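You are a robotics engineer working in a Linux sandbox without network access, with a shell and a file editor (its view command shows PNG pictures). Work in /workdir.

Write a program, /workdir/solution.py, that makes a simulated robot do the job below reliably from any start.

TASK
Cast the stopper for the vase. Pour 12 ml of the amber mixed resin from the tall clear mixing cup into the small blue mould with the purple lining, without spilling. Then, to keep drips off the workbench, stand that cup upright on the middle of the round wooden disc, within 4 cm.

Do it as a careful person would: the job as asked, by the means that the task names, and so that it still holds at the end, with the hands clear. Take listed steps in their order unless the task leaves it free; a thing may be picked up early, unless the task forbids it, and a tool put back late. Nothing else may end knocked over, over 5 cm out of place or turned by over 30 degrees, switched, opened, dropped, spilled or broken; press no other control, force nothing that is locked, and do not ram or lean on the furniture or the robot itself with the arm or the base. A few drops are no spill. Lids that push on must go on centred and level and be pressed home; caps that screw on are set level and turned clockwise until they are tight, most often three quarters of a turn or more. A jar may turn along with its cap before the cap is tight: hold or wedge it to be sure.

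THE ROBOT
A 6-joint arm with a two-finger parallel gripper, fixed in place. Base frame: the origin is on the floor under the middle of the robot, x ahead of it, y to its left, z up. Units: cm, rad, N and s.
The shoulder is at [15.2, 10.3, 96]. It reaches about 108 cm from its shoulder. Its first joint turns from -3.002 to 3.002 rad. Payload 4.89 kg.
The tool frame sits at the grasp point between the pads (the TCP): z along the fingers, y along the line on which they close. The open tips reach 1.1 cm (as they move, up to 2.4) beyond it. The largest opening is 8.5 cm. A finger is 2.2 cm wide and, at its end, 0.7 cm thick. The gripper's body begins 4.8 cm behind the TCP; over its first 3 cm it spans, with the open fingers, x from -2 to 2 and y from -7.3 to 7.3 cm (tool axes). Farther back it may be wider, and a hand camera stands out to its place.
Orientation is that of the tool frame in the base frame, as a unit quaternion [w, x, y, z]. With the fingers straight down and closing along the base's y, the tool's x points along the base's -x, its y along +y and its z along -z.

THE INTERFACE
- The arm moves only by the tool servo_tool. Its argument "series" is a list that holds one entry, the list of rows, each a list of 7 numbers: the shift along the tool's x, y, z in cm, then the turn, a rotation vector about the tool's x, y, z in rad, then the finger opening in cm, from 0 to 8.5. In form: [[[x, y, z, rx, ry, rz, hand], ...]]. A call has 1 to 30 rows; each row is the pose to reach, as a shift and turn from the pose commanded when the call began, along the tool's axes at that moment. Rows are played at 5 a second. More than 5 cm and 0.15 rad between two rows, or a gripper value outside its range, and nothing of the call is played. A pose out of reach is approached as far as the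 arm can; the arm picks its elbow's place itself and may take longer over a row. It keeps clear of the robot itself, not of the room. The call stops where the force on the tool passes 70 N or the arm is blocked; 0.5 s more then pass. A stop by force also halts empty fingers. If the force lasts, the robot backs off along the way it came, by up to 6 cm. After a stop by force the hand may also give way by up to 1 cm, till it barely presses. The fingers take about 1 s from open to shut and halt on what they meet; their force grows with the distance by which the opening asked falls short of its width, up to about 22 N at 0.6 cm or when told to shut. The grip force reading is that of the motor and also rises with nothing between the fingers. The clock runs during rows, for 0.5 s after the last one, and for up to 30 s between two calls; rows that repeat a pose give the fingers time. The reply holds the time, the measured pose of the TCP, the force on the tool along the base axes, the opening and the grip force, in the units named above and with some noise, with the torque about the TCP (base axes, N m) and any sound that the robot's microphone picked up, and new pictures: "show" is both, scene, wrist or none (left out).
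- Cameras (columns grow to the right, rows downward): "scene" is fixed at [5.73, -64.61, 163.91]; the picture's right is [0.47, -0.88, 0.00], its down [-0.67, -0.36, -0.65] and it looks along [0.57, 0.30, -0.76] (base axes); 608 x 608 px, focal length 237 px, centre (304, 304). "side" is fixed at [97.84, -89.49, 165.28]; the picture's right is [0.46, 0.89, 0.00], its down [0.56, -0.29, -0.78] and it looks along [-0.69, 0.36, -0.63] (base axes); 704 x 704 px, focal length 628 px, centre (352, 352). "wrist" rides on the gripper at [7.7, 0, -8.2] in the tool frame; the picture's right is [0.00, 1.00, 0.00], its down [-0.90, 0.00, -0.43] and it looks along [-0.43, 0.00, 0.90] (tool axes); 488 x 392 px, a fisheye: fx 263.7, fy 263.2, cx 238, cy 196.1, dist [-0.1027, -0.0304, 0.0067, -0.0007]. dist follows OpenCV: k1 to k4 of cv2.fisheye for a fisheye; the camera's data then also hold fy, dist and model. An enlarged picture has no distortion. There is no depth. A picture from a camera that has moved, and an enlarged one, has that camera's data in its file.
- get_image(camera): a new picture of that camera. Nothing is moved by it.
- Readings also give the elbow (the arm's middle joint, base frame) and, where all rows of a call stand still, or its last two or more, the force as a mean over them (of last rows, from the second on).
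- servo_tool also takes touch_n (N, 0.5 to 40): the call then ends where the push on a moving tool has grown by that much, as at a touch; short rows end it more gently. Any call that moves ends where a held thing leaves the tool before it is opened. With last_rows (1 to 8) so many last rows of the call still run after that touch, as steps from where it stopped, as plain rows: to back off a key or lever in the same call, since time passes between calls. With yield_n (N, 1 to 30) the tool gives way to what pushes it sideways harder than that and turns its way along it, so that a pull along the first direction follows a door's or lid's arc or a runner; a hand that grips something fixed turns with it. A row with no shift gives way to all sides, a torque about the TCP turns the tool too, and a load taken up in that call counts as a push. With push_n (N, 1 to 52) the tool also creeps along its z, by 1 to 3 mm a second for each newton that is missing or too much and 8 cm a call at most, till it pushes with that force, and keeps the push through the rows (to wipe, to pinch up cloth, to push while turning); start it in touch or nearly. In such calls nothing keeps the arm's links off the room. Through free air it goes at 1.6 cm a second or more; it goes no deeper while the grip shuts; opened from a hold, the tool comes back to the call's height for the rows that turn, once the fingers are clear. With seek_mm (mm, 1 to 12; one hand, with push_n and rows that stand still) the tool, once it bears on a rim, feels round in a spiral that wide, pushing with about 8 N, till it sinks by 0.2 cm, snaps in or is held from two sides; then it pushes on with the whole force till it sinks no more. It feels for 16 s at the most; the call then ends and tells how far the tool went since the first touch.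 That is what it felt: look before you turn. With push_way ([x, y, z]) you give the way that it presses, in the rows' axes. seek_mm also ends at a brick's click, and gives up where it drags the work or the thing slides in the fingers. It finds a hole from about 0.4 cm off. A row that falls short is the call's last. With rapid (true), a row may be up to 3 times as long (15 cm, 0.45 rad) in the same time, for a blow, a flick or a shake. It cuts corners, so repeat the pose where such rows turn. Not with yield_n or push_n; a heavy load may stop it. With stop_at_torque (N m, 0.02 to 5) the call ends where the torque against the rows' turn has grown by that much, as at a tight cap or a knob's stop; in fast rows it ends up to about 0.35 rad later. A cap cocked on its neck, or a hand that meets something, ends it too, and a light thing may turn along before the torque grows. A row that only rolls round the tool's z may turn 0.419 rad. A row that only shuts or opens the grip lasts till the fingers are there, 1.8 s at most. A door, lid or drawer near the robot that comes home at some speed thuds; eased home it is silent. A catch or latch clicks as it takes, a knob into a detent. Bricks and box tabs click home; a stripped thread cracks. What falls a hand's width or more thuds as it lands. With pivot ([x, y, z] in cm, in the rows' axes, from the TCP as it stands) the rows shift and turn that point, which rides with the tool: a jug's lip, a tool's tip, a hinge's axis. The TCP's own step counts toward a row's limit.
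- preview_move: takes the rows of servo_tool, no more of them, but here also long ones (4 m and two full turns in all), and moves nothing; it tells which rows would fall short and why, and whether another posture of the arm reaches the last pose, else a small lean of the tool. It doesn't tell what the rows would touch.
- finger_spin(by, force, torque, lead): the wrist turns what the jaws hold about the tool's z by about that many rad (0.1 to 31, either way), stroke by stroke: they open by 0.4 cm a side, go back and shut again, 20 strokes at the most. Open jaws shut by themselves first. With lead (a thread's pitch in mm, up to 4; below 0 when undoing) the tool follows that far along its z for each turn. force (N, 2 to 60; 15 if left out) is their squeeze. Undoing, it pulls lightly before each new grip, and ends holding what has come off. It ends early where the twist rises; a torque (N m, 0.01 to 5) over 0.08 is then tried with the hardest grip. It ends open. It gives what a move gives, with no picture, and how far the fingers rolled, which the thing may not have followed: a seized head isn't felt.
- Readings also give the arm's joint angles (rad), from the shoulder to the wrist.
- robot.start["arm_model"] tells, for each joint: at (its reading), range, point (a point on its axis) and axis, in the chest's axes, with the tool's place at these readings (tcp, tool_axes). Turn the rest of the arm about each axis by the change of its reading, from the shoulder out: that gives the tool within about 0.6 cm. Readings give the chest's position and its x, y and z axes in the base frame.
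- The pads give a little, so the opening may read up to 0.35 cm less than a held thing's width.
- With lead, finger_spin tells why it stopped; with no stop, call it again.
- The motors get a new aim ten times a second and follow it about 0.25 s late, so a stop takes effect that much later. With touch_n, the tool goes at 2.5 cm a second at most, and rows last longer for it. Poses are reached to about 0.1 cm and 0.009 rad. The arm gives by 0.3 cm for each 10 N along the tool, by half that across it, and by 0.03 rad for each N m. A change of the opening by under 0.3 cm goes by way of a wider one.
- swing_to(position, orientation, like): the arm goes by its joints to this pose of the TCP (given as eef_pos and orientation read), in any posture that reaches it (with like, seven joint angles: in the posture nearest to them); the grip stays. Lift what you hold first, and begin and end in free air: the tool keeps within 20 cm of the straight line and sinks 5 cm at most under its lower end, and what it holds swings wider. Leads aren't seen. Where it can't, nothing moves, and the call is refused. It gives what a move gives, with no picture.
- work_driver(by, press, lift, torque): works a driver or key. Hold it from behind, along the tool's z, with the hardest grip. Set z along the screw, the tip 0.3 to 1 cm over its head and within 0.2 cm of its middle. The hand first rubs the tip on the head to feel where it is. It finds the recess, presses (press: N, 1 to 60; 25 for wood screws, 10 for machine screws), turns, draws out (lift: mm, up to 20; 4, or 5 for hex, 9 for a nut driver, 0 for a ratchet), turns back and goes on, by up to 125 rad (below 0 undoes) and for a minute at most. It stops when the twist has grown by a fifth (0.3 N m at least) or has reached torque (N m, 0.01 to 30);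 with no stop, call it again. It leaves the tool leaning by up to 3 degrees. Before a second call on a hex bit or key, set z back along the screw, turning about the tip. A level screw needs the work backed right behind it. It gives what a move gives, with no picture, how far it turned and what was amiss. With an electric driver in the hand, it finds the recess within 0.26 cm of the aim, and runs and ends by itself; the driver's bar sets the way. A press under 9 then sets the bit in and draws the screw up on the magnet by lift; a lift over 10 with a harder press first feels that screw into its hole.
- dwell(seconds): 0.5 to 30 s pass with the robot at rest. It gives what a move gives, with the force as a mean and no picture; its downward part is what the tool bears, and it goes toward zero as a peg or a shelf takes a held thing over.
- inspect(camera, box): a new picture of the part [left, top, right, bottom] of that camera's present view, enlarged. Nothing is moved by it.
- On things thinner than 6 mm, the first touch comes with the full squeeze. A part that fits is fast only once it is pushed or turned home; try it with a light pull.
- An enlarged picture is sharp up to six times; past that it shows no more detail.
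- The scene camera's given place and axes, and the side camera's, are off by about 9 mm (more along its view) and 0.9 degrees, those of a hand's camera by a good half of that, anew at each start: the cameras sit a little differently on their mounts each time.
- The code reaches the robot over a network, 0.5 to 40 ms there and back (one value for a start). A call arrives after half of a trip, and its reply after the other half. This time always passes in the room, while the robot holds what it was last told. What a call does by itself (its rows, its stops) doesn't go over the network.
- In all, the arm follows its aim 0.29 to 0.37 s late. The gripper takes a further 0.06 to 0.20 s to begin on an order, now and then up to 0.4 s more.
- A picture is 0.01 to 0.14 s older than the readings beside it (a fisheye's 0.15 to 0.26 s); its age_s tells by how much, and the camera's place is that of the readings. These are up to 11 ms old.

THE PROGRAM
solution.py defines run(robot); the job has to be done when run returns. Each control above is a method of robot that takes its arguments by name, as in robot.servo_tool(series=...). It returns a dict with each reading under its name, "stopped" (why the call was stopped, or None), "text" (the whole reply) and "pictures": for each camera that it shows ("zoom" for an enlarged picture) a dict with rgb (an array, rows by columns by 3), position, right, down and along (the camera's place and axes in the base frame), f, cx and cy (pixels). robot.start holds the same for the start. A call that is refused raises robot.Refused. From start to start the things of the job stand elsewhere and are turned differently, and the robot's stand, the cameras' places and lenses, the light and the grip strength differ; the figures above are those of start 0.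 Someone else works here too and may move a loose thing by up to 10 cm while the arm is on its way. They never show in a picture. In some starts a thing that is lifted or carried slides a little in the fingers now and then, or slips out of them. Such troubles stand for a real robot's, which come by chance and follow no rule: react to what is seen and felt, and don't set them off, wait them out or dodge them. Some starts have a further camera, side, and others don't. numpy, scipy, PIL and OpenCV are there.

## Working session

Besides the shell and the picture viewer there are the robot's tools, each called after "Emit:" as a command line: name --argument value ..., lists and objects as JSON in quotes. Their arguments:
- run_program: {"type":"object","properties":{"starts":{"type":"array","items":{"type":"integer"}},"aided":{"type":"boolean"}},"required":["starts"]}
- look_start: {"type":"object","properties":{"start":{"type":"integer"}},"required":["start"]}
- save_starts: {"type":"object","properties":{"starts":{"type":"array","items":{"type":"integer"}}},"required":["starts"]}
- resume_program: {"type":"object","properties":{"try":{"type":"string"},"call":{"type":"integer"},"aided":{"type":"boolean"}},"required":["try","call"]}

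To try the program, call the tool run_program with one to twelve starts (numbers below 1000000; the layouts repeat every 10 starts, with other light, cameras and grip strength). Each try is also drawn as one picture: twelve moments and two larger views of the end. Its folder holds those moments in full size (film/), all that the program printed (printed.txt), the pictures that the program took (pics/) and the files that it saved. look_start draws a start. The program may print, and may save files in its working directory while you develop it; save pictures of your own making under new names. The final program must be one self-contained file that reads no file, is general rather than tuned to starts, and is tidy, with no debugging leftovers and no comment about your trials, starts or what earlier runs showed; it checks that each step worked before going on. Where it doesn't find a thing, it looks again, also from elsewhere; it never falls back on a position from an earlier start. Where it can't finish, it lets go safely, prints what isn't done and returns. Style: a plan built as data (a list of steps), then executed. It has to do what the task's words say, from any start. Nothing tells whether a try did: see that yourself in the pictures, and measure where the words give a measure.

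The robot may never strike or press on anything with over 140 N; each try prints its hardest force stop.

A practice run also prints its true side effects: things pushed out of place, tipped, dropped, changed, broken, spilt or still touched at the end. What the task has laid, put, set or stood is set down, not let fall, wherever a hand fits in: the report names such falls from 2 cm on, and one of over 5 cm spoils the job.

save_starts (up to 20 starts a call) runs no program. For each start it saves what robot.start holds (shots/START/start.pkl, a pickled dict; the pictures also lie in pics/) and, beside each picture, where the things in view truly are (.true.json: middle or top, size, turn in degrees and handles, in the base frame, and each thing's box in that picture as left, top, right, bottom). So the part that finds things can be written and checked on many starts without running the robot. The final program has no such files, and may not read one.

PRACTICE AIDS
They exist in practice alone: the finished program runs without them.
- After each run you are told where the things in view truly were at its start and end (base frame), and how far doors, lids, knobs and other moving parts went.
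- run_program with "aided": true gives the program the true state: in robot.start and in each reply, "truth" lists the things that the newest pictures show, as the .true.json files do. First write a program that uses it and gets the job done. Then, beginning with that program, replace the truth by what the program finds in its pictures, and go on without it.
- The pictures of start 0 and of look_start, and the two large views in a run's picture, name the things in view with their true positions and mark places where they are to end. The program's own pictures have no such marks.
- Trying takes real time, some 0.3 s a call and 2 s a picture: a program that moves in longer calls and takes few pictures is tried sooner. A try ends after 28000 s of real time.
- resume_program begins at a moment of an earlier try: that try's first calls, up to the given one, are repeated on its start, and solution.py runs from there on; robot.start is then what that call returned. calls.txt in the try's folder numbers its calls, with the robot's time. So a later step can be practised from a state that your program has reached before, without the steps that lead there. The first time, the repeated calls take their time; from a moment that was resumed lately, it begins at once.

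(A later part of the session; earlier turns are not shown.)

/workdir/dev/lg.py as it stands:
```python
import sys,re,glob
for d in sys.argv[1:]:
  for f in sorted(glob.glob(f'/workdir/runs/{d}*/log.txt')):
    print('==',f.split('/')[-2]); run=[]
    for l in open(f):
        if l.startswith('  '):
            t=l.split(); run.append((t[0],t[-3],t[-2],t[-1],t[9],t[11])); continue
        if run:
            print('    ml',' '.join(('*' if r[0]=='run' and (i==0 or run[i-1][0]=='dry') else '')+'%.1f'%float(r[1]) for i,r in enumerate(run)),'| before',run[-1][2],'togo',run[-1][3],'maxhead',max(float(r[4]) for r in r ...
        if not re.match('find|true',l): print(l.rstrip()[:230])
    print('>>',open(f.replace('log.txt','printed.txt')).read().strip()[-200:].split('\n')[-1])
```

Emit:
run_program --starts '[30,31,32,33,35,36,37,38]' --aided true

```text
start 30: the program ran to its end; ended at 138 s after 70 calls; force stops 0; side effects: none; picture: runs/014_start30/film.png
truly, at the start (base frame, cm): mixing cup middle [24.9, -56.7, 94.7], turned 121.0 degrees; silicone mould middle [50.3, -39.8, 93.1], turned 0.0 degrees; round table top middle [31.2, -82.6, 90.9], turned 44.0 degrees; bottle cap middle [9.5, -57.4, 101.5], turned 40.0 degrees; bottle cap middle [5.6, -62.8, 101.5], turned 40.0 degrees; hardener bottle middle [9.5, -57.4, 96.0], turned 40.0 degrees; resin bottle middle [5.6, -62.8, 96.0], turned 40.0 degrees; sheathing tape middle [-9.9, -44.8, 93.0], turned 58.0 degrees; screwdriver middle [11.4, -39.9, 91.5], turned -40.0 degrees; putty scrap middle [15.0, -62.9, 90.1], turned 0.0 degrees; masking tape middle [21.7, -37.0, 91.7], turned 10.0 degrees; stirring stick middle [7.0, -77.0, 90.1], turned 0.0 degrees
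truly, at the end (base frame, cm): mixing cup middle [31.1, -82.7, 96.5], turned 121.0 degrees; silicone mould middle [50.3, -39.7, 93.1], turned 0.0 degrees; round table top middle [31.2, -82.6, 90.9], turned 44.0 degrees; bottle cap middle [5.6, -62.8, 101.5], turned 40.0 degrees; bottle cap middle [9.5, -57.4, 101.5], turned 40.0 degrees; stirring stick middle [7.0, -77.0, 90.1], turned 0.0 degrees; resin bottle middle [5.6, -62.8, 96.0], turned 40.0 degrees; putty scrap middle [15.0, -62.9, 90.1], turned 0.0 degrees; hardener bottle middle [9.5, -57.4, 96.0], turned 40.0 degrees; putty plug middle [54.5, -77.1, 100.7], turned 0.0 degrees; vase middle [54.5, -77.1, 96.0], turned 0.0 degrees; measuring cup middle [46.4, -57.5, 91.6], turned 20.0 degrees
truly, parts that move: resin box lid turns from 0 (shut) to 170 (open) degrees: 36.5 at the start, 36.5 to 36.5 on the way, 36.5 at the end
Poured 12.0 ml; the cup stands 0.2 cm from the disc's middle.

start 31: the program ran to its end; ended at 126 s after 63 calls; force stops 0; side effects: none; picture: runs/014_start31/film.png
truly, at the start (base frame, cm): mixing cup middle [28.3, -53.0, 94.7], turned -17.0 degrees; silicone mould middle [45.3, -39.8, 93.1], turned 0.0 degrees; round table top middle [24.7, -79.9, 90.9], turned -26.0 degrees; bottle cap middle [4.5, -57.4, 101.5], turned 40.0 degrees; bottle cap middle [0.6, -62.8, 101.5], turned 40.0 degrees; hardener bottle middle [4.5, -57.4, 96.0], turned 40.0 degrees; resin bottle middle [0.6, -62.8, 96.0], turned 40.0 degrees; masking tape middle [16.7, -37.0, 91.7], turned 10.0 degrees; putty scrap middle [10.0, -62.9, 90.1], turned 0.0 degrees; screwdriver middle [6.4, -39.9, 91.5], turned -40.0 degrees; sheathing tape middle [-14.9, -44.8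, 93.0], turned 58.0 degrees; measuring cup middle [41.4, -57.5, 91.6], turned 20.0 degrees; stirring stick middle [2.0, -77.0, 90.1], turned 0.0 degrees; wood splint middle [38.4, -34.3, 90.2], turned 4.0 degrees; crumpled cling film middle [44.8, -39.8, 91.8]; paper towel middle [39.6, -30.6, 89.6], its own corners [[23.3, -38.5, 90.0], [48.6, -46.2, 90.0], [55.9, -22.3, 89.9], [30.8, -19.3, 82.8]], 95% lying open
truly, at the end (base frame, cm): mixing cup middle [24.6, -80.0, 96.5], turned -56.0 degrees; silicone mould middle [45.3, -39.7, 93.1], turned 0.0 degrees; round table top middle [24.7, -79.9, 90.9], turned -26.0 degrees; bottle cap middle [0.6, -62.8, 101.5], turned 40.0 degrees; bottle cap middle [4.5, -57.4, 101.5], turned 40.0 degrees; resin bottle middle [0.6, -62.8, 96.0], turned 40.0 degrees; hardener bottle middle [4.5, -57.4, 96.0], turned 40.0 degrees; stirring stick middle [2.0, -77.0, 90.1], turned 0.0 degrees; putty scrap middle [10.0, -62.9, 90.1], turned 0.0 degrees; putty plug middle [49.5, -77.1, 100.7], turned 0.0 degrees; measuring cup middle [41.4, -57.5, 91.6], turned 20.0 degrees; vase middle [49.5, -77.1, 96.0], turned 0.0 degrees; masking tape middle [16.7, -37.0, 91.7], turned 10.0 degrees
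truly, parts that move: resin box lid turns from 0 (shut) to 170 (open) degrees: 36.5 at the start, 36.5 to 36.5 on the way, 36.5 at the end
Poured 11.7 ml; the cup stands 0.3 cm from the disc's middle.

start 32: the program ran to its end; ended at 160 s after 84 calls; force stops 0; side effects: none; picture: runs/014_start32/film.png
truly, at the start (base frame, cm): mixing cup middle [73.1, 29.3, 94.7], turned -40.0 degrees; silicone mould middle [44.7, 45.4, 93.1], turned 90.0 degrees; round table top middle [98.7, 12.0, 90.9], turned 144.0 degrees; bottle cap middle [62.4, 4.6, 101.5], turned 130.0 degrees; bottle cap middle [67.8, 0.7, 101.5], turned 130.0 degrees; masking tape middle [42.0, 16.8, 91.7], turned 100.0 degrees; hardener bottle middle [62.4, 4.6, 96.0], turned 130.0 degrees; screwdriver middle [44.9, 6.4, 91.5], turned 50.0 degrees; resin bottle middle [67.8, 0.7, 96.0], turned 130.0 degrees; sheathing tape middle [49.8, -14.9, 93.0], turned 148.0 degrees; wood splint middle [39.3, 38.4, 90.2], turned 94.0 degrees
truly, at the end (base frame, cm): mixing cup middle [98.7, 12.0, 96.5], turned -84.0 degrees; silicone mould middle [44.7, 45.4, 93.1], turned 90.0 degrees; round table top middle [98.7, 12.0, 90.9], turned 144.0 degrees; bottle cap middle [67.8, 0.7, 101.5], turned 130.0 degrees; stirring stick middle [82.0, 2.0, 90.1], turned 90.0 degrees; resin bottle middle [67.8, 0.7, 96.0], turned 130.0 degrees; bottle cap middle [62.4, 4.6, 101.5], turned 130.0 degrees; hardener bottle middle [62.4, 4.6, 96.0], turned 130.0 degrees; mixing cup middle [92.0, -29.0, 94.7], turned 130.0 degrees
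truly, parts that move: resin box lid turns from 0 (shut) to 170 (open) degrees: 36.5 at the start, 36.5 to 36.5 on the way, 36.5 at the end
Poured 11.4 ml; the cup stands 0.2 cm from the disc's middle.

start 33: the program ran to its end; ended at 132 s after 65 calls; force stops 0; side effects: none; picture: runs/014_start33/film.png
truly, at the start (base frame, cm): mixing cup middle [25.5, -59.0, 94.7], turned -7.0 degrees; silicone mould middle [45.3, -39.8, 93.1], turned 0.0 degrees; round table top middle [25.7, -88.4, 90.9], turned 123.0 degrees; mixing cup middle [-29.0, -87.0, 94.7], turned 40.0 degrees; bottle cap middle [0.6, -62.8, 101.5], turned 40.0 degrees; mixing cup middle [-40.0, -82.0, 94.7], turned 70.0 degrees; resin bottle middle [0.6, -62.8, 96.0], turned 40.0 degrees; bottle cap middle [4.5, -57.4, 101.5], turned 40.0 degrees; stirring stick middle [2.0, -77.0, 90.1], turned 0.0 degrees; stirring stick middle [-48.9, -73.2, 95.5], turned -5.0 degrees; stirring stick middle [-48.8, -71.2, 95.4], turned -4.0 degrees; stirring stick middle [-49.0, -72.2, 95.1], turned -5.0 degrees; hardener bottle middle [4.5, -57.4, 96.0], turned 40.0 degrees; pot lid middle [-44.0, -55.0, 95.9], turned 0.0 degrees; stick tin middle [-50.0, -72.0, 93.4], turned 0.0 degrees; sheathing tape middle [-14.9, -44.8, 93.0], turned 58.0 degrees
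truly, at the end (base frame, cm): mixing cup middle [25.7, -88.4, 96.5], turned -12.0 degrees; silicone mould middle [45.3, -39.7, 93.1], turned 0.0 degrees; round table top middle [25.7, -88.4, 90.9], turned 123.0 degrees; bottle cap middle [0.6, -62.8, 101.5], turned 40.0 degrees; stirring stick middle [2.0, -77.0, 90.1], turned 0.0 degrees; bottle cap middle [4.5, -57.4, 101.5], turned 40.0 degrees; resin bottle middle [0.6, -62.8, 96.0], turned 40.0 degrees; putty scrap middle [10.0, -62.9, 90.1], turned 0.0 degrees; hardener bottle middle [4.5, -57.4, 96.0], turned 40.0 degrees; putty plug middle [49.5, -77.1, 100.7], turned 0.0 degrees; vase middle [49.5, -77.1, 96.0], turned 0.0 degrees; measuring cup middle [41.4, -57.5, 91.6], turned 20.0 degrees
truly, parts that move: resin box lid turns from 0 (shut) to 170 (open) degrees: 36.5 at the start, 36.5 to 36.5 on the way, 36.5 at the end
Poured 12.3 ml; the cup stands 0.2 cm from the disc's middle.

start 35: the program ran to its end; ended at 130 s after 66 calls; force stops 0; side effects: none; picture: runs/014_start35/film.png
truly, at the start (base frame, cm): mixing cup middle [64.1, 28.1, 94.7], turned -116.0 degrees; silicone mould middle [44.7, 45.4, 93.1], turned 90.0 degrees; round table top middle [95.2, 10.7, 90.9], turned -172.0 degrees; bottle cap middle [62.4, 4.6, 101.5], turned 130.0 degrees; bottle cap middle [67.8, 0.7, 101.5], turned 130.0 degrees; hardener bottle middle [62.4, 4.6, 96.0], turned 130.0 degrees; resin bottle middle [67.8, 0.7, 96.0], turned 130.0 degrees; screwdriver middle [44.9, 6.4, 91.5], turned 50.0 degrees; sheathing tape middle [49.8, -14.9, 93.0], turned 148.0 degrees; masking tape middle [42.0, 16.8, 91.7], turned 100.0 degrees; stirring stick middle [82.0, 2.0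, 90.1], turned 90.0 degrees
truly, at the end (base frame, cm): mixing cup middle [95.2, 10.7, 96.5], turned -152.0 degrees; silicone mould middle [44.7, 45.4, 93.1], turned 90.0 degrees; round table top middle [95.2, 10.7, 90.9], turned -172.0 degrees; bottle cap middle [67.8, 0.7, 101.5], turned 130.0 degrees; stirring stick middle [82.0, 2.0, 90.1], turned 90.0 degrees; resin bottle middle [67.8, 0.7, 96.0], turned 130.0 degrees; bottle cap middle [62.4, 4.6, 101.5], turned 130.0 degrees; hardener bottle middle [62.4, 4.6, 96.0], turned 130.0 degrees; mixing cup middle [92.0, -29.0, 94.7], turned 130.0 degrees; sheathing tape middle [49.8, -14.9, 93.0], turned 148.0 degrees; mixing cup middle [87.0, -40.0, 94.7], turned 160.0 degrees
truly, parts that move: resin box lid turns from 0 (shut) to 170 (open) degrees: 36.5 at the start, 36.5 to 36.5 on the way, 36.5 at the end
Poured 11.8 ml; the cup stands 0.3 cm from the disc's middle.

start 36: the program ran to its end; ended at 136 s after 66 calls; force stops 0; side effects: none; picture: runs/014_start36/film.png
truly, at the start (base frame, cm): mixing cup middle [33.5, -54.1, 94.7], turned 103.0 degrees; silicone mould middle [50.3, -39.8, 93.1], turned 0.0 degrees; round table top middle [29.8, -81.6, 90.9], turned 54.0 degrees; crumpled cling film middle [49.8, -39.8, 91.8]; wood splint middle [43.4, -34.3, 90.2], turned 4.0 degrees; paper towel middle [44.6, -30.6, 89.6], its own corners [[28.3, -38.5, 90.0], [53.6, -46.2, 90.0], [60.9, -22.3, 89.9], [35.8, -19.3, 82.8]], 95% lying open; plywood offcut middle [54.1, -41.5, 90.6], turned 4.0 degrees; masking tape middle [21.7, -37.0, 91.7], turned 10.0 degrees; resin box lid middle [77.9, -42.4, 104.2], turned to 36.5 degrees (shut 0.0, open 170.0); measuring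 cup middle [46.4, -57.5, 91.6], turned 20.0 degrees; measuring cup middle [53.2, -56.9, 91.6], turned 150.0 degrees; taped dowel middle [68.2, -36.2, 90.3], turned -97.0 degrees
truly, at the end (base frame, cm): mixing cup middle [29.7, -81.5, 96.5], turned 75.0 degrees; silicone mould middle [50.3, -39.7, 93.1], turned 0.0 degrees; round table top middle [29.8, -81.6, 90.9], turned 54.0 degrees; bottle cap middle [5.6, -62.8, 101.5], turned 40.0 degrees; bottle cap middle [9.5, -57.4, 101.5], turned 40.0 degrees; resin bottle middle [5.6, -62.8, 96.0], turned 40.0 degrees; stirring stick middle [7.0, -77.0, 90.1], turned 0.0 degrees; hardener bottle middle [9.5, -57.4, 96.0], turned 40.0 degrees; putty scrap middle [15.0, -62.9, 90.1], turned 0.0 degrees; putty plug middle [54.5, -77.1, 100.7], turned 0.0 degrees; measuring cup middle [46.4, -57.5, 91.6], turned 20.0 degrees; vase middle [54.5, -77.1, 96.0], turned 0.0 degrees
truly, parts that move: resin box lid turns from 0 (shut) to 170 (open) degrees: 36.5 at the start, 36.5 to 36.5 on the way, 36.5 at the end
Poured 12.3 ml; the cup stands 0.2 cm from the disc's middle.

start 37: the program ran to its end; ended at 139 s after 69 calls; force stops 0; side effects: none; picture: runs/014_start37/film.png
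truly, at the start (base frame, cm): mixing cup middle [29.9, -53.4, 94.7], turned 103.0 degrees; silicone mould middle [45.3, -39.8, 93.1], turned 0.0 degrees; round table top middle [26.8, -83.1, 90.9], turned 144.0 degrees; paper towel middle [39.6, -30.6, 89.6], its own corners [[23.3, -38.5, 90.0], [48.6, -46.2, 90.0], [55.9, -22.3, 89.9], [30.8, -19.3, 82.8]], 95% lying open; wood splint middle [38.4, -34.3, 90.2], turned 4.0 degrees; crumpled cling film middle [44.8, -39.8, 91.8]; plywood offcut middle [49.1, -41.5, 90.6], turned 4.0 degrees; resin box lid middle [72.9, -42.4, 104.2], turned to 36.5 degrees (shut 0.0, open 170.0); taped dowel middle [63.2, -36.2, 90.3], turned -97.0 degrees; resin box middle [72.9, -42.3, 96.3], turned -30.0 degrees
truly, at the end (base frame, cm): mixing cup middle [26.9, -83.2, 96.5], turned 57.0 degrees; silicone mould middle [45.3, -39.7, 93.1], turned 0.0 degrees; round table top middle [26.8, -83.1, 90.9], turned 144.0 degrees; bottle cap middle [0.6, -62.8, 101.5], turned 40.0 degrees; bottle cap middle [4.5, -57.4, 101.5], turned 40.0 degrees; resin bottle middle [0.6, -62.8, 96.0], turned 40.0 degrees; stirring stick middle [2.0, -77.0, 90.1], turned 0.0 degrees; putty scrap middle [10.0, -62.9, 90.1], turned 0.0 degrees; hardener bottle middle [4.5, -57.4, 96.0], turned 40.0 degrees; putty plug middle [49.5, -77.1, 100.7], turned 0.0 degrees; vase middle [49.5, -77.1, 96.0], turned 0.0 degrees; measuring cup middle [41.4, -57.5, 91.6], turned 20.0 degrees
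truly, parts that move: resin box lid turns from 0 (shut) to 170 (open) degrees: 36.5 at the start, 36.5 to 36.5 on the way, 36.5 at the end
Poured 12.7 ml; the cup stands 0.2 cm from the disc's middle.

start 38: the program ran to its end; ended at 135 s after 68 calls; force stops 0; side effects: none; picture: runs/014_start38/film.png
truly, at the start (base frame, cm): mixing cup middle [71.0, 25.6, 94.7], turned 41.0 degrees; silicone mould middle [44.8, 45.3, 93.1], turned 90.0 degrees; round table top middle [99.9, 14.6, 90.9], turned 12.0 degrees; masking tape middle [42.0, 16.7, 91.7], turned 100.0 degrees; bottle cap middle [62.4, 4.5, 101.5], turned 130.0 degrees; screwdriver middle [44.9, 6.4, 91.5], turned 50.0 degrees; hardener bottle middle [62.4, 4.5, 96.0], turned 130.0 degrees; bottle cap middle [67.8, 0.6, 101.5], turned 130.0 degrees; wood splint middle [39.3, 38.4, 90.2], turned 94.0 degrees; paper towel middle [35.6, 39.6, 89.6], its own corners [[43.5, 23.3, 90.0], [51.2, 48.6, 90.0], [27.3, 55.9, 89.9], [24.3, 30.8, 82.8]], 95% lying open; crumpled cling film middle [44.8, 44.8, 91.8]; resin bottle middle [67.8, 0.6, 96.0], turned 130.0 degrees; putty scrap middle [67.9, 10.0, 90.1], turned 90.0 degrees; measuring cup middle [62.5, 41.4, 91.6], turned 110.0 degrees
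truly, at the end (base frame, cm): mixing cup middle [99.9, 14.6, 96.5], turned -13.0 degrees; silicone mould middle [44.7, 45.3, 93.1], turned 90.0 degrees; round table top middle [99.9, 14.6, 90.9], turned 12.0 degrees; stirring stick middle [82.0, 2.0, 90.1], turned 90.0 degrees; bottle cap middle [67.8, 0.6, 101.5], turned 130.0 degrees; resin bottle middle [67.8, 0.6, 96.0], turned 130.0 degrees; bottle cap middle [62.4, 4.5, 101.5], turned 130.0 degrees; putty scrap middle [67.9, 10.0, 90.1], turned 90.0 degrees; hardener bottle middle [62.4, 4.5, 96.0], turned 130.0 degrees; mixing cup middle [92.0, -29.0, 94.7], turned 130.0 degrees
truly, parts that move: resin box lid turns from 0 (shut) to 170 (open) degrees: 36.5 at the start, 36.5 to 36.5 on the way, 36.5 at the end; tools drawer slides from 0 (shut) to 330 (open) mm: 0 at the start, 0 to 0 on the way, 0 at the end
Poured 12.2 ml; the cup stands 0.1 cm from the disc's middle.
```

```bash
cd /workdir; python3 dev/lg.py 014
```

```text
== 014_start30
pick up the cup #17 44.8 6.78 tilt 0.54 V 39.60 head -7.723 arm 0.33 [ 1.95  0.09 -1.72]
gauge #26 56.5 6.46 tilt 50.60 V 40.14 head -2.256 arm 47.74 [ 3.28  0.09 -1.35] 0.0 [ 50.37 -39.88  94.61]
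    ml 37.6 37.8 37.7 37.9 36.7 36.7 37.3 37.0 37.1 *37.5 36.8 35.4 35.0 34.2 33.4 32.1 31.9 30.8 29.4 28.4 27.4 26.7 25.7 25.1 | before 37.05 togo -0.2 maxhead 0.209 arm 73.29
gauge #54 100.9 6.46 tilt 50.88 V 28.10 head -2.629 arm 48.06 [ 3.28  0.06 -1.38] 12.04 [ 50.35 -39.86  94.37]
pour 12 ml into the mould #55 104.6 6.46 tilt 19.26 V 28.08 head -6.529 arm 16.90 [ 3.3   0.07 -1.36]
touch #65 128.7 6.45 tilt 0.20 V 27.94 head -8.202 arm -4.70 [ 3.72 -0.01 -1.35] True [-0.07 -0.08 -0.01] [ -0.68 -67.36 111.88]
stand the cup on the middle of the disc #70 138.4 8.54 tilt 0.31 V 29.18 head -8.145 arm -4.70 [ 30.96 -82.81 101.17]
>> Poured 12.0 ml; the cup stands 0.2 cm from the disc's middle.
== 014_start31
pick up the cup #16 42.0 6.8 tilt 0.34 V 38.31 head -7.786 arm 0.02 [ 2.04  0.07 -1.87]
gauge #22 49.6 6.8 tilt 50.37 V 39.88 head -2.294 arm 50.06 [ 1.93  0.1  -1.87] 0.0 [ 45.33 -39.8   94.97]
    ml 36.2 35.5 35.9 36.4 36.1 36.4 35.9 35.5 35.5 *34.8 35.1 35.0 34.4 33.6 33.0 31.9 31.7 30.8 29.3 28.6 27.4 25.8 25.3 24.5 23.0 | before 35.7 togo -0.79 maxhead 0.216 arm 75.90
gauge #51 96.3 6.8 tilt 50.64 V 28.21 head -2.657 arm 50.64 [ 1.95  0.14 -1.85] 11.67 [ 45.33 -39.81  94.89]
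pour 12 ml into the mould #52 100.1 6.8 tilt 19.50 V 26.91 head -6.547 arm 19.67 [ 2.    0.09 -1.89]
touch #58 116.5 6.8 tilt 0.25 V 26.86 head -8.242 arm 0.83 [ 2.    0.08 -1.86] True [-0.1  -0.09 -0.09] [ -2.45 -60.95 112.71]
stand the cup on the middle of the disc #63 125.8 8.52 tilt 0.23 V 28.84 head -8.165 arm 0.71 [ 24.47 -80.05 101.09]
>> Poured 11.7 ml; the cup stands 0.3 cm from the disc's middle.
== 014_start32
pick up the cup #16 40.8 6.7 tilt 0.42 V 40.00 head -7.715 arm 0.32 [ 1.98  0.08 -1.85]
gauge #22 49.0 6.7 tilt 50.42 V 40.32 head -2.273 arm 50.27 [ 1.93  0.1  -1.87] 0.0 [44.84 45.4  94.92]
    ml 37.4 37.8 37.7 38.0 37.1 37.5 37.2 *37.4 37.4 37.0 36.5 35.9 35.0 34.3 34.0 33.6 32.3 | before 37.41 togo 7.17 maxhead 0.191 arm 74.22
gauge #45 85.8 6.58 tilt 51.11 V 35.39 head -2.344 arm 54.87 [ 2.4   0.06 -1.93] 4.93 [44.84 45.39 94.86]
    ml 32.7 32.5 32.2 32.1 32.9 32.2 *32.1 32.1 31.8 32.5 31.5 30.9 30.6 30.0 29.2 28.2 27.1 27.6 26.5 25.5 25.5 25.5 | before 32.2 togo -0.14 maxhead 0.173 arm 79.58
gauge #71 127.0 6.58 tilt 51.49 V 28.91 head -2.520 arm 55.16 [ 2.36  0.1  -1.95] 11.41 [44.85 45.38 94.84]
pour 12 ml into the mould #72 130.6 6.58 tilt 19.76 V 28.95 head -6.442 arm 23.61 [ 2.45  0.02 -1.93]
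touch #79 150.6 6.31 tilt 0.96 V 28.59 head -8.125 arm 1.88 [ 3.24 -0.01 -1.71] True [-0.03 -0.07  0.03] [ 74.4  -10.99 110.05]
stand the cup on the middle of the disc #84 160.4 8.5 tilt 0.24 V 30.10 head -8.114 arm 1.88 [ 98.68  11.82 101.06]
>> Poured 11.4 ml; the cup stands 0.2 cm from the disc's middle.
== 014_start33
pick up the cup #16 44.2 6.83 tilt 0.60 V 40.16 head -7.697 arm 0.08 [ 1.95  0.08 -1.91]
gauge #22 52.2 6.83 tilt 50.45 V 40.15 head -2.276 arm 49.87 [ 1.9   0.05 -1.9 ] 0.0 [ 45.34 -39.77  94.94]
    ml 37.2 36.8 37.5 37.6 37.0 36.8 37.0 37.0 *36.4 36.6 36.5 36.3 35.6 35.6 35.2 34.0 32.4 32.5 31.5 30.0 29.2 27.8 27.2 26.6 25.7 25.2 24.0 | before 36.96 togo -0.91 maxhead 0.211 arm 76.02
gauge #53 101.2 6.83 tilt 50.81 V 27.86 head -2.648 arm 50.88 [ 1.87  0.09 -1.87] 12.28 [ 45.34 -39.78  94.91]
pour 12 ml into the mould #54 104.9 6.83 tilt 19.60 V 28.15 head -6.489 arm 20.04 [ 1.92  0.06 -1.86]
touch #60 122.6 6.83 tilt 0.37 V 27.93 head -8.191 arm 0.79 [ 1.93  0.09 -1.91] True [-0.06  0.03 -0.04] [ -1.61 -69.72 112.36]
stand the cup on the middle of the disc #65 132.2 8.5 tilt 0.31 V 29.48 head -8.134 arm 0.79 [ 25.57 -88.44 101.04]
>> Poured 12.3 ml; the cup stands 0.2 cm from the disc's middle.
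== 014_start35
pick up the cup #16 39.9 6.8 tilt 0.63 V 39.66 head -7.714 arm 0.08 [ 1.94  0.11 -1.89]
gauge #22 47.5 6.74 tilt 49.46 V 40.30 head -2.397 arm 50.43 [ 2.19  0.15 -1.89] 0.0 [44.91 45.41 94.92]
    ml 36.9 37.0 36.7 37.3 36.9 36.7 36.6 *36.7 36.6 36.0 36.1 35.7 34.5 34.1 34.1 33.1 31.7 30.9 30.2 29.6 28.7 27.5 27.0 25.4 25.7 24.6 | before 36.69 togo -0.19 maxhead 0.204 arm 77.15
gauge #52 95.3 6.74 tilt 50.75 V 28.47 head -2.633 arm 51.83 [ 2.2   0.14 -1.89] 11.83 [44.88 45.4  94.86]
pour 12 ml into the mould #53 98.9 6.74 tilt 19.78 V 28.17 head -6.468 arm 20.92 [ 2.25  0.11 -1.89]
touch #61 120.6 6.46 tilt 1.09 V 28.26 head -8.130 arm -0.52 [ 3.3   0.06 -1.65] True [-0.03 -0.17 -0.04] [ 71.49 -14.12 110.11]
stand the cup on the middle of the disc #66 130.3 8.5 tilt 0.26 V 29.38 head -8.140 arm -0.65 [ 95.32  10.51 101.11]
>> Poured 11.8 ml; the cup stands 0.3 cm from the disc's middle.
== 014_start36
pick up the cup #17 45.2 6.84 tilt 0.52 V 39.34 head -7.734 arm -0.00 [ 2.04  0.12 -1.83]
gauge #23 53.1 6.8 tilt 50.78 V 40.12 head -2.234 arm 50.74 [ 2.1   0.17 -1.63] 0.0 [ 50.36 -39.85  94.93]
    ml 37.5 37.5 37.2 37.6 37.3 37.0 *37.1 37.3 37.0 36.0 35.1 34.5 33.0 33.4 31.3 30.9 30.8 28.7 27.5 26.8 26.1 24.1 | before 37.29 togo -1.02 maxhead 0.184 arm 75.70
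gauge #49 96.3 6.8 tilt 50.21 V 27.81 head -2.728 arm 50.17 [ 2.12  0.14 -1.63] 12.31 [ 50.34 -39.85  94.75]
pour 12 ml into the mould #50 100.1 6.8 tilt 19.62 V 27.68 head -6.504 arm 19.96 [ 2.16  0.14 -1.63]
touch #61 125.8 6.58 tilt 0.44 V 26.94 head -8.226 arm -4.45 [ 2.86  0.15 -1.27] True [-0.07  0.06 -0.09] [ -0.41 -62.94 110.52]
stand the cup on the middle of the disc #66 135.7 8.51 tilt 0.21 V 28.27 head -8.188 arm -4.42 [ 29.56 -81.63 101.13]
>> Poured 12.3 ml; the cup stands 0.2 cm from the disc's middle.
== 014_start37
pick up the cup #16 42.4 6.76 tilt 0.44 V 40.55 head -7.693 arm -0.05 [ 1.99  0.07 -1.89]
gauge #22 50.3 6.76 tilt 50.50 V 40.37 head -2.262 arm 50.62 [ 1.91  0.1  -1.85] 0.0 [ 45.34 -39.85  94.92]
    ml 38.2 37.6 37.7 37.8 36.8 36.6 37.3 *37.3 37.6 36.5 36.1 36.3 35.8 35.7 33.7 33.1 32.1 31.1 30.4 29.5 28.4 27.1 25.9 26.2 25.9 25.2 24.3 | before 37.3 togo -0.61 maxhead 0.193 arm 76.72
gauge #53 100.9 6.76 tilt 50.40 V 27.66 head -2.708 arm 50.96 [ 1.91  0.13 -1.85] 12.71 [ 45.32 -39.84  94.75]
pour 12 ml into the mould #54 104.7 6.76 tilt 19.62 V 27.94 head -6.495 arm 20.49 [ 1.99  0.05 -1.88]
touch #64 129.2 6.72 tilt 0.18 V 27.71 head -8.213 arm -0.57 [ 2.31  0.05 -1.68] True [ 0.05 -0.06 -0.1 ] [ -1.36 -64.58 112.07]
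stand the cup on the middle of the disc #69 139.1 8.52 tilt 0.09 V 28.85 head -8.173 arm -0.93 [ 26.72 -83.28 101.03]
>> Poured 12.7 ml; the cup stands 0.2 cm from the disc's middle.
== 014_start38
pick up the cup #16 42.2 6.82 tilt 0.40 V 39.79 head -7.725 arm 0.12 [ 2.04  0.11 -1.84]
gauge #22 50.6 6.82 tilt 50.44 V 40.14 head -2.277 arm 50.21 [ 1.99  0.14 -1.81] 0.0 [44.91 45.29 94.8 ]
    ml 37.5 37.4 37.1 37.0 37.9 37.3 37.3 36.4 *36.6 36.3 36.3 35.8 34.9 33.6 33.8 32.4 30.6 31.3 29.1 28.9 28.6 28.0 26.9 25.8 25.6 25.0 | before 37.13 togo -0.45 maxhead 0.199 arm 76.15
gauge #52 96.9 6.82 tilt 51.24 V 27.89 head -2.591 arm 51.53 [ 1.99  0.18 -1.8 ] 12.24 [44.92 45.28 94.73]
pour 12 ml into the mould #53 100.7 6.82 tilt 19.91 V 27.72 head -6.472 arm 20.16 [ 2.04  0.12 -1.8 ]
touch #63 125.9 6.82 tilt 0.24 V 27.54 head -8.215 arm 0.60 [ 2.06  0.16 -1.83] True [ 0.03 -0.02  0.  ] [ 79.63 -11.74 112.08]
stand the cup on the middle of the disc #68 135.4 8.52 tilt 0.27 V 28.90 head -8.159 arm 0.52 [100.07  14.47 100.98]
>> Poured 12.2 ml; the cup stands 0.1 cm from the disc's middle.
```

```bash
cd /workdir && cat dev/build.sh && wc -l dev/p*.py && cat dev/p0_head.py dev/p1_camera.py
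```

```text
cd /workdir
if [ "$1" = final ]; then cat dev/p[0-5]_*.py | grep -v DEBUG > solution.py; else cat dev/p[0-5]_*.py dev/hook.py $1 > solution.py; fi
python3 -c "import solution" && rm -rf __pycache__; wc -l solution.py
   70 dev/p0_head.py
  172 dev/p1_camera.py
  180 dev/p2_cup.py
  115 dev/p3_find.py
  139 dev/p4_arm.py
  439 dev/p5_job.py
 1115 total
"""Casts the stopper: pours 12 ml of resin from the mixing cup into the mould, then stands the cup on the disc.

The cup is held at a slant, so that the hand's camera looks along its axis. The outlines of its rim and of the
resin then give the cup's seat in the fingers and the ml that it holds, and the pour is steered by those.
Lengths are in cm and angles in rad; places are in the base frame unless said otherwise.
"""
import itertools
from contextlib import suppress
from dataclasses import dataclass, replace
from typing import Callable

import cv2
import numpy as np
from scipy import ndimage
from scipy.optimize import brentq, least_squares
from scipy.spatial.transform import Rotation

UP = np.array([0.0, 0.0, 1.0])
DEGREE = np.pi / 180

# The job
DOSE = 12.0
DOSE_SLACK = 0.8
OFF_MIDDLE = 2.5
MOST_TROUBLES = 8

# The things
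BENCH_HEIGHT = 90.0
RIM_RADIUS = 3.75
RIM_HEIGHT = 9.42
MOUTH_RADIUS = 3.61
CUP_TAPER = 0.095
CUP_DEPTH = 9.37
RESIN_HEIGHT = 1.4
MOULD_RADIUS = 2.4
MOULD_HEIGHT = 5.0
DISC_RADIUS = 11.0
DISC_HEIGHT = 1.8

# The grip and the moves
OPEN = 8.5
GRIP_OPENING = 6.45
GRIP_DEPTH = 2.8
GRIP_PITCH = 45 * DEGREE
LEAST_SQUEEZE = 0.25
CARRY_HEIGHT = 15.0
CLEAR_HEIGHT = 19.0
HOVER_HEIGHT = 30.0
WRIST_HEIGHT = 20.0
ELBOW_ROOM = 15.0
REACH = 112.0

# The pour
GAUGE_TILT = 50 * DEGREE
LIP_SHORT = 0.2
RUNNING_HEAD = 0.06
ML_PER_MISREAD_TILT = 80.0
FALL_PER_ML = 1.02
LEAST_FALL = 1.2

# The pictures
WIDEST_RAY = 1.3
RIM_SAMPLES = 120
DEBUG = {}


class Trouble(Exception):
    """A step did not work."""


# ---------------------------------------------------------------- pictures

def unit(v):
    return v / np.linalg.norm(v, axis=-1, keepdims=True)


def level(angle):
    """Level unit vector(s) at this angle from the base's x."""
    return np.stack([np.cos(angle), np.sin(angle), np.zeros_like(angle, dtype=float)], -1)


def turn(rotvec):
    return Rotation.from_rotvec(rotvec).as_matrix()


def apart(first, second):
    """The level distance between two places."""
    return float(np.linalg.norm((first - second)[:2]))


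def at_height(place, z):
    return np.array([place[0], place[1], z])


def around(count):
    return np.arange(count) * 2 * np.pi / count


def sample(image, uv):
    uv = np.asarray(uv, np.float32)
    return cv2.remap(image, uv[..., 0], uv[..., 1], cv2.INTER_LINEAR, borderMode=cv2.BORDER_REPLICATE)


def vertex(left, middle, right):
    """Where a parabola through three equally spaced values peaks, from the middle one."""
    return np.clip(0.5 * (left - right) / np.minimum(left - 2 * middle + right, -1e-9), -0.5, 0.5)


def row_peaks(scores, offsets):
    """The offset and the height of each row's best score."""
    rows = np.arange(len(scores))
    best = np.clip(scores.argmax(1), 1, len(offsets) - 2)
    shift = vertex(scores[rows, best - 1], scores[rows, best], scores[rows, best + 1])
    return offsets[best] + shift * (offsets[1] - offsets[0]), scores[rows, best]


class View:
    """A picture and its camera. `mount` corrects the camera's seat: a turn and a shift in its own axes."""

    def __init__(self, picture, mount=np.zeros(6)):
        self.picture = picture
        self.rgb = np.asarray(picture["rgb"], np.float32)
        axes = np.column_stack([picture["right"], picture["down"], picture["along"]])
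        axes = Rotation.from_matrix(axes).as_matrix()
        self.axes = axes @ turn(mount[:3])
        self.eye = np.asarray(picture["position"], float) + axes @ mount[3:]
        self.focal = np.array([picture["f"], picture.get("fy", picture["f"])])
        self.fisheye = picture.get("model") == "fisheye"
        self.centre = np.array([picture["cx"], picture["cy"]]) + (0.5 if self.fisheye else -0.5)
        self.dist = np.append(picture.get("dist", []), np.zeros(5))

    def bend(self, angle):
        """Distance from the picture's centre, in focal lengths, of a ray at this angle to the axis."""
        k = self.dist
        if self.fisheye:
            s = angle * angle
            return angle * (1 + s * (k[0] + s * (k[1] + s * (k[2] + s * k[3]))))
        slope = np.tan(np.minimum(angle, 1.5))
        s = np.minimum(slope * slope, 4.0)
        return slope * (1 + s * (k[0] + s * (k[1] + s * k[4])))

    def project(self, points):
        local = (points - self.eye) @ self.axes
        off_axis = np.hypot(local[..., 0], local[..., 1]) + 1e-9
        angle = np.arctan2(off_axis, local[..., 2])
        radius = np.where(angle < WIDEST_RAY, self.bend(angle), 20.0)
        return self.centre + self.focal * local[..., :2] * (radius / off_axis)[..., None]

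    def rays(self, uv):
        flat = (np.asarray(uv, float) - self.centre) / self.focal
        radius = np.linalg.norm(flat, axis=-1, keepdims=True) + 1e-9
        angles = np.linspace(0, WIDEST_RAY, 600)
        angle = np.interp(radius, self.bend(angles), angles)
        return np.concatenate([flat / radius * np.sin(angle), np.cos(angle)], -1) @ self.axes.T

    def on_level(self, uv, z):
        ray = self.rays(uv)
        return self.eye + ray * ((z - self.eye[2]) / np.minimum(ray[..., 2:], -1e-3))

    def shows(self, uv):
        """Whether these pixels show the room: inside the picture and not on the gripper."""
        u, v = uv[..., 0], uv[..., 1]
        inside = (u > 1) & (v > 1) & (u < self.rgb.shape[1] - 2) & (v < self.rgb.shape[0] - 2)
        if not self.fisheye:
            return inside
        x, y = np.abs(u - self.centre[0]) / self.focal[0], (v - self.centre[1]) / self.focal[1]
        gripper = (y > 0.58) | ((y > 0.14) & (x > 0.24) & (x < 0.52)) | ((y > 0.32) & (x > 0.24))
        return inside & (np.hypot(x, y) < 0.88) & ~gripper

    def box_around(self, points):
        """The box in this picture whose enlargement just holds these points."""
        local = (points - self.eye) @ self.axes
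        (left, top), (right, bottom) = (bound(local[:, :2] / local[:, 2:], axis=0) for bound in (np.min, np.max))
        corners = np.array([[left, top, 1], [right, top, 1], [left, bottom, 1], [right, bottom, 1]])
        u, v = np.clip(self.project(self.eye + corners @ self.axes.T), 0, self.rgb.shape[1::-1]).T
        return [int(u[::2].max()), int(v[:2].max()), int(u[1::2].min()), int(v[2:].min())]

    def from_above(self, grid, image=None):
        """The picture as it falls on a level grid of points, and where it covers that grid."""
        uv = self.project(grid)
        return sample(self.rgb if image is None else image, uv), self.shows(uv)


def level_grid(middle, half, step, z):
    ticks = np.arange(-half, half + step / 2, step)
    x, y = np.meshgrid(middle[0] + ticks, middle[1] + ticks)
    return np.stack([x, y, np.full_like(x, z)], -1)


def wooden(rgb):
    """Pixels with the brown of the bench or of other wood."""
    red, green, blue = np.moveaxis(cv2.GaussianBlur(rgb, (0, 0), 0.8), -1, 0)
    return (red > 55) & (green > 0.6 * red) & (green < 0.97 * red) & (blue > 0.18 * red) & (blue < 0.86 * red)


def bench_matches(first, second, bench_z, search):
    """Pixels of two views that show the same specks on the bench."""
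    step, patch = 0.12, 11
    reach = patch + int(search / step)
    grid = level_grid((first.eye + second.eye) / 2, 36, step, bench_z)
    tops, shared = [], True
    for view in (first, second):
        top, seen = view.from_above(grid, np.log(view.rgb.mean(2) + 20))
        tops.append(cv2.GaussianBlur(top, (0, 0), 1.0) - cv2.GaussianBlur(top, (0, 0), 6.0))
        bare = view.from_above(grid, wooden(view.rgb).astype(np.float32))[0] > 0.5
        bare = ndimage.binary_closing(bare, iterations=4)
        shared = shared & seen & bare & (unit(grid - view.eye)[..., 2] < -0.5)
    shared = cv2.erode(shared.astype(np.uint8), np.ones((2 * patch + 1,) * 2, np.uint8))
    shared[:reach] = shared[-reach:] = shared[:, :reach] = shared[:, -reach:] = 0
    specks = cv2.goodFeaturesToTrack(np.clip(tops[0], -0.12, 0.12), 350, 0.01, 12, mask=shared, blockSize=7)
    here, there = [], []
    for u, v in [] if specks is None else specks[:, 0].astype(int):
        fit = cv2.matchTemplate(tops[1][v - reach:v + reach + 1, u - reach:u + reach + 1],
                                tops[0][v - patch:v + patch + 1, u - patch:u + patch + 1], cv2.TM_CCOEFF_NORMED)
        row, col = np.unravel_index(fit.argmax(), fit.shape)
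        if fit[row, col] > 0.7 and 0 < row < len(fit) - 1 and 0 < col < len(fit) - 1:
            shift = np.array([col + vertex(*fit[row, col - 1:col + 2]), row + vertex(*fit[row - 1:row + 2, col])])
            here.append(grid[v, u])
            there.append(grid[v, u] + np.append((shift - reach + patch) * step, 0))
    return first.project(np.reshape(here, (-1, 3))), second.project(np.reshape(there, (-1, 3)))


def calibrate(pictures):
    """The hand camera's seat and the bench's height that make its pictures agree, and how many specks agree."""
    state = np.zeros(7)
    spread = np.array([0.01, 0.01, 0.01, 0.5, 0.5, 0.5, 0.05])
    for search, scales in ((3.0, (8.0, 2.0, 0.7)), (0.6, (0.7, 0.35))):
        views = [View(picture, state[:6]) for picture in pictures]
        pairs = [(i, j, *bench_matches(views[i], views[j], BENCH_HEIGHT + state[6], search))
                 for i, j in itertools.combinations(range(len(views)), 2)]

        def misses(guess):
            seated = [View(picture, guess[:6]) for picture in pictures]
            return np.concatenate([seated[i].project(seated[j].on_level(b, BENCH_HEIGHT + guess[6])) - a
                                   for i, j, a, b in pairs])

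        for scale in scales:
            state = least_squares(lambda guess: np.append(misses(guess) / scale, guess / spread / 2), state,
                                  loss="cauchy", x_scale=spread, max_nfev=15).x
    return state[:6], BENCH_HEIGHT + state[6], int((np.linalg.norm(misses(state), axis=1) < 0.7).sum())
```

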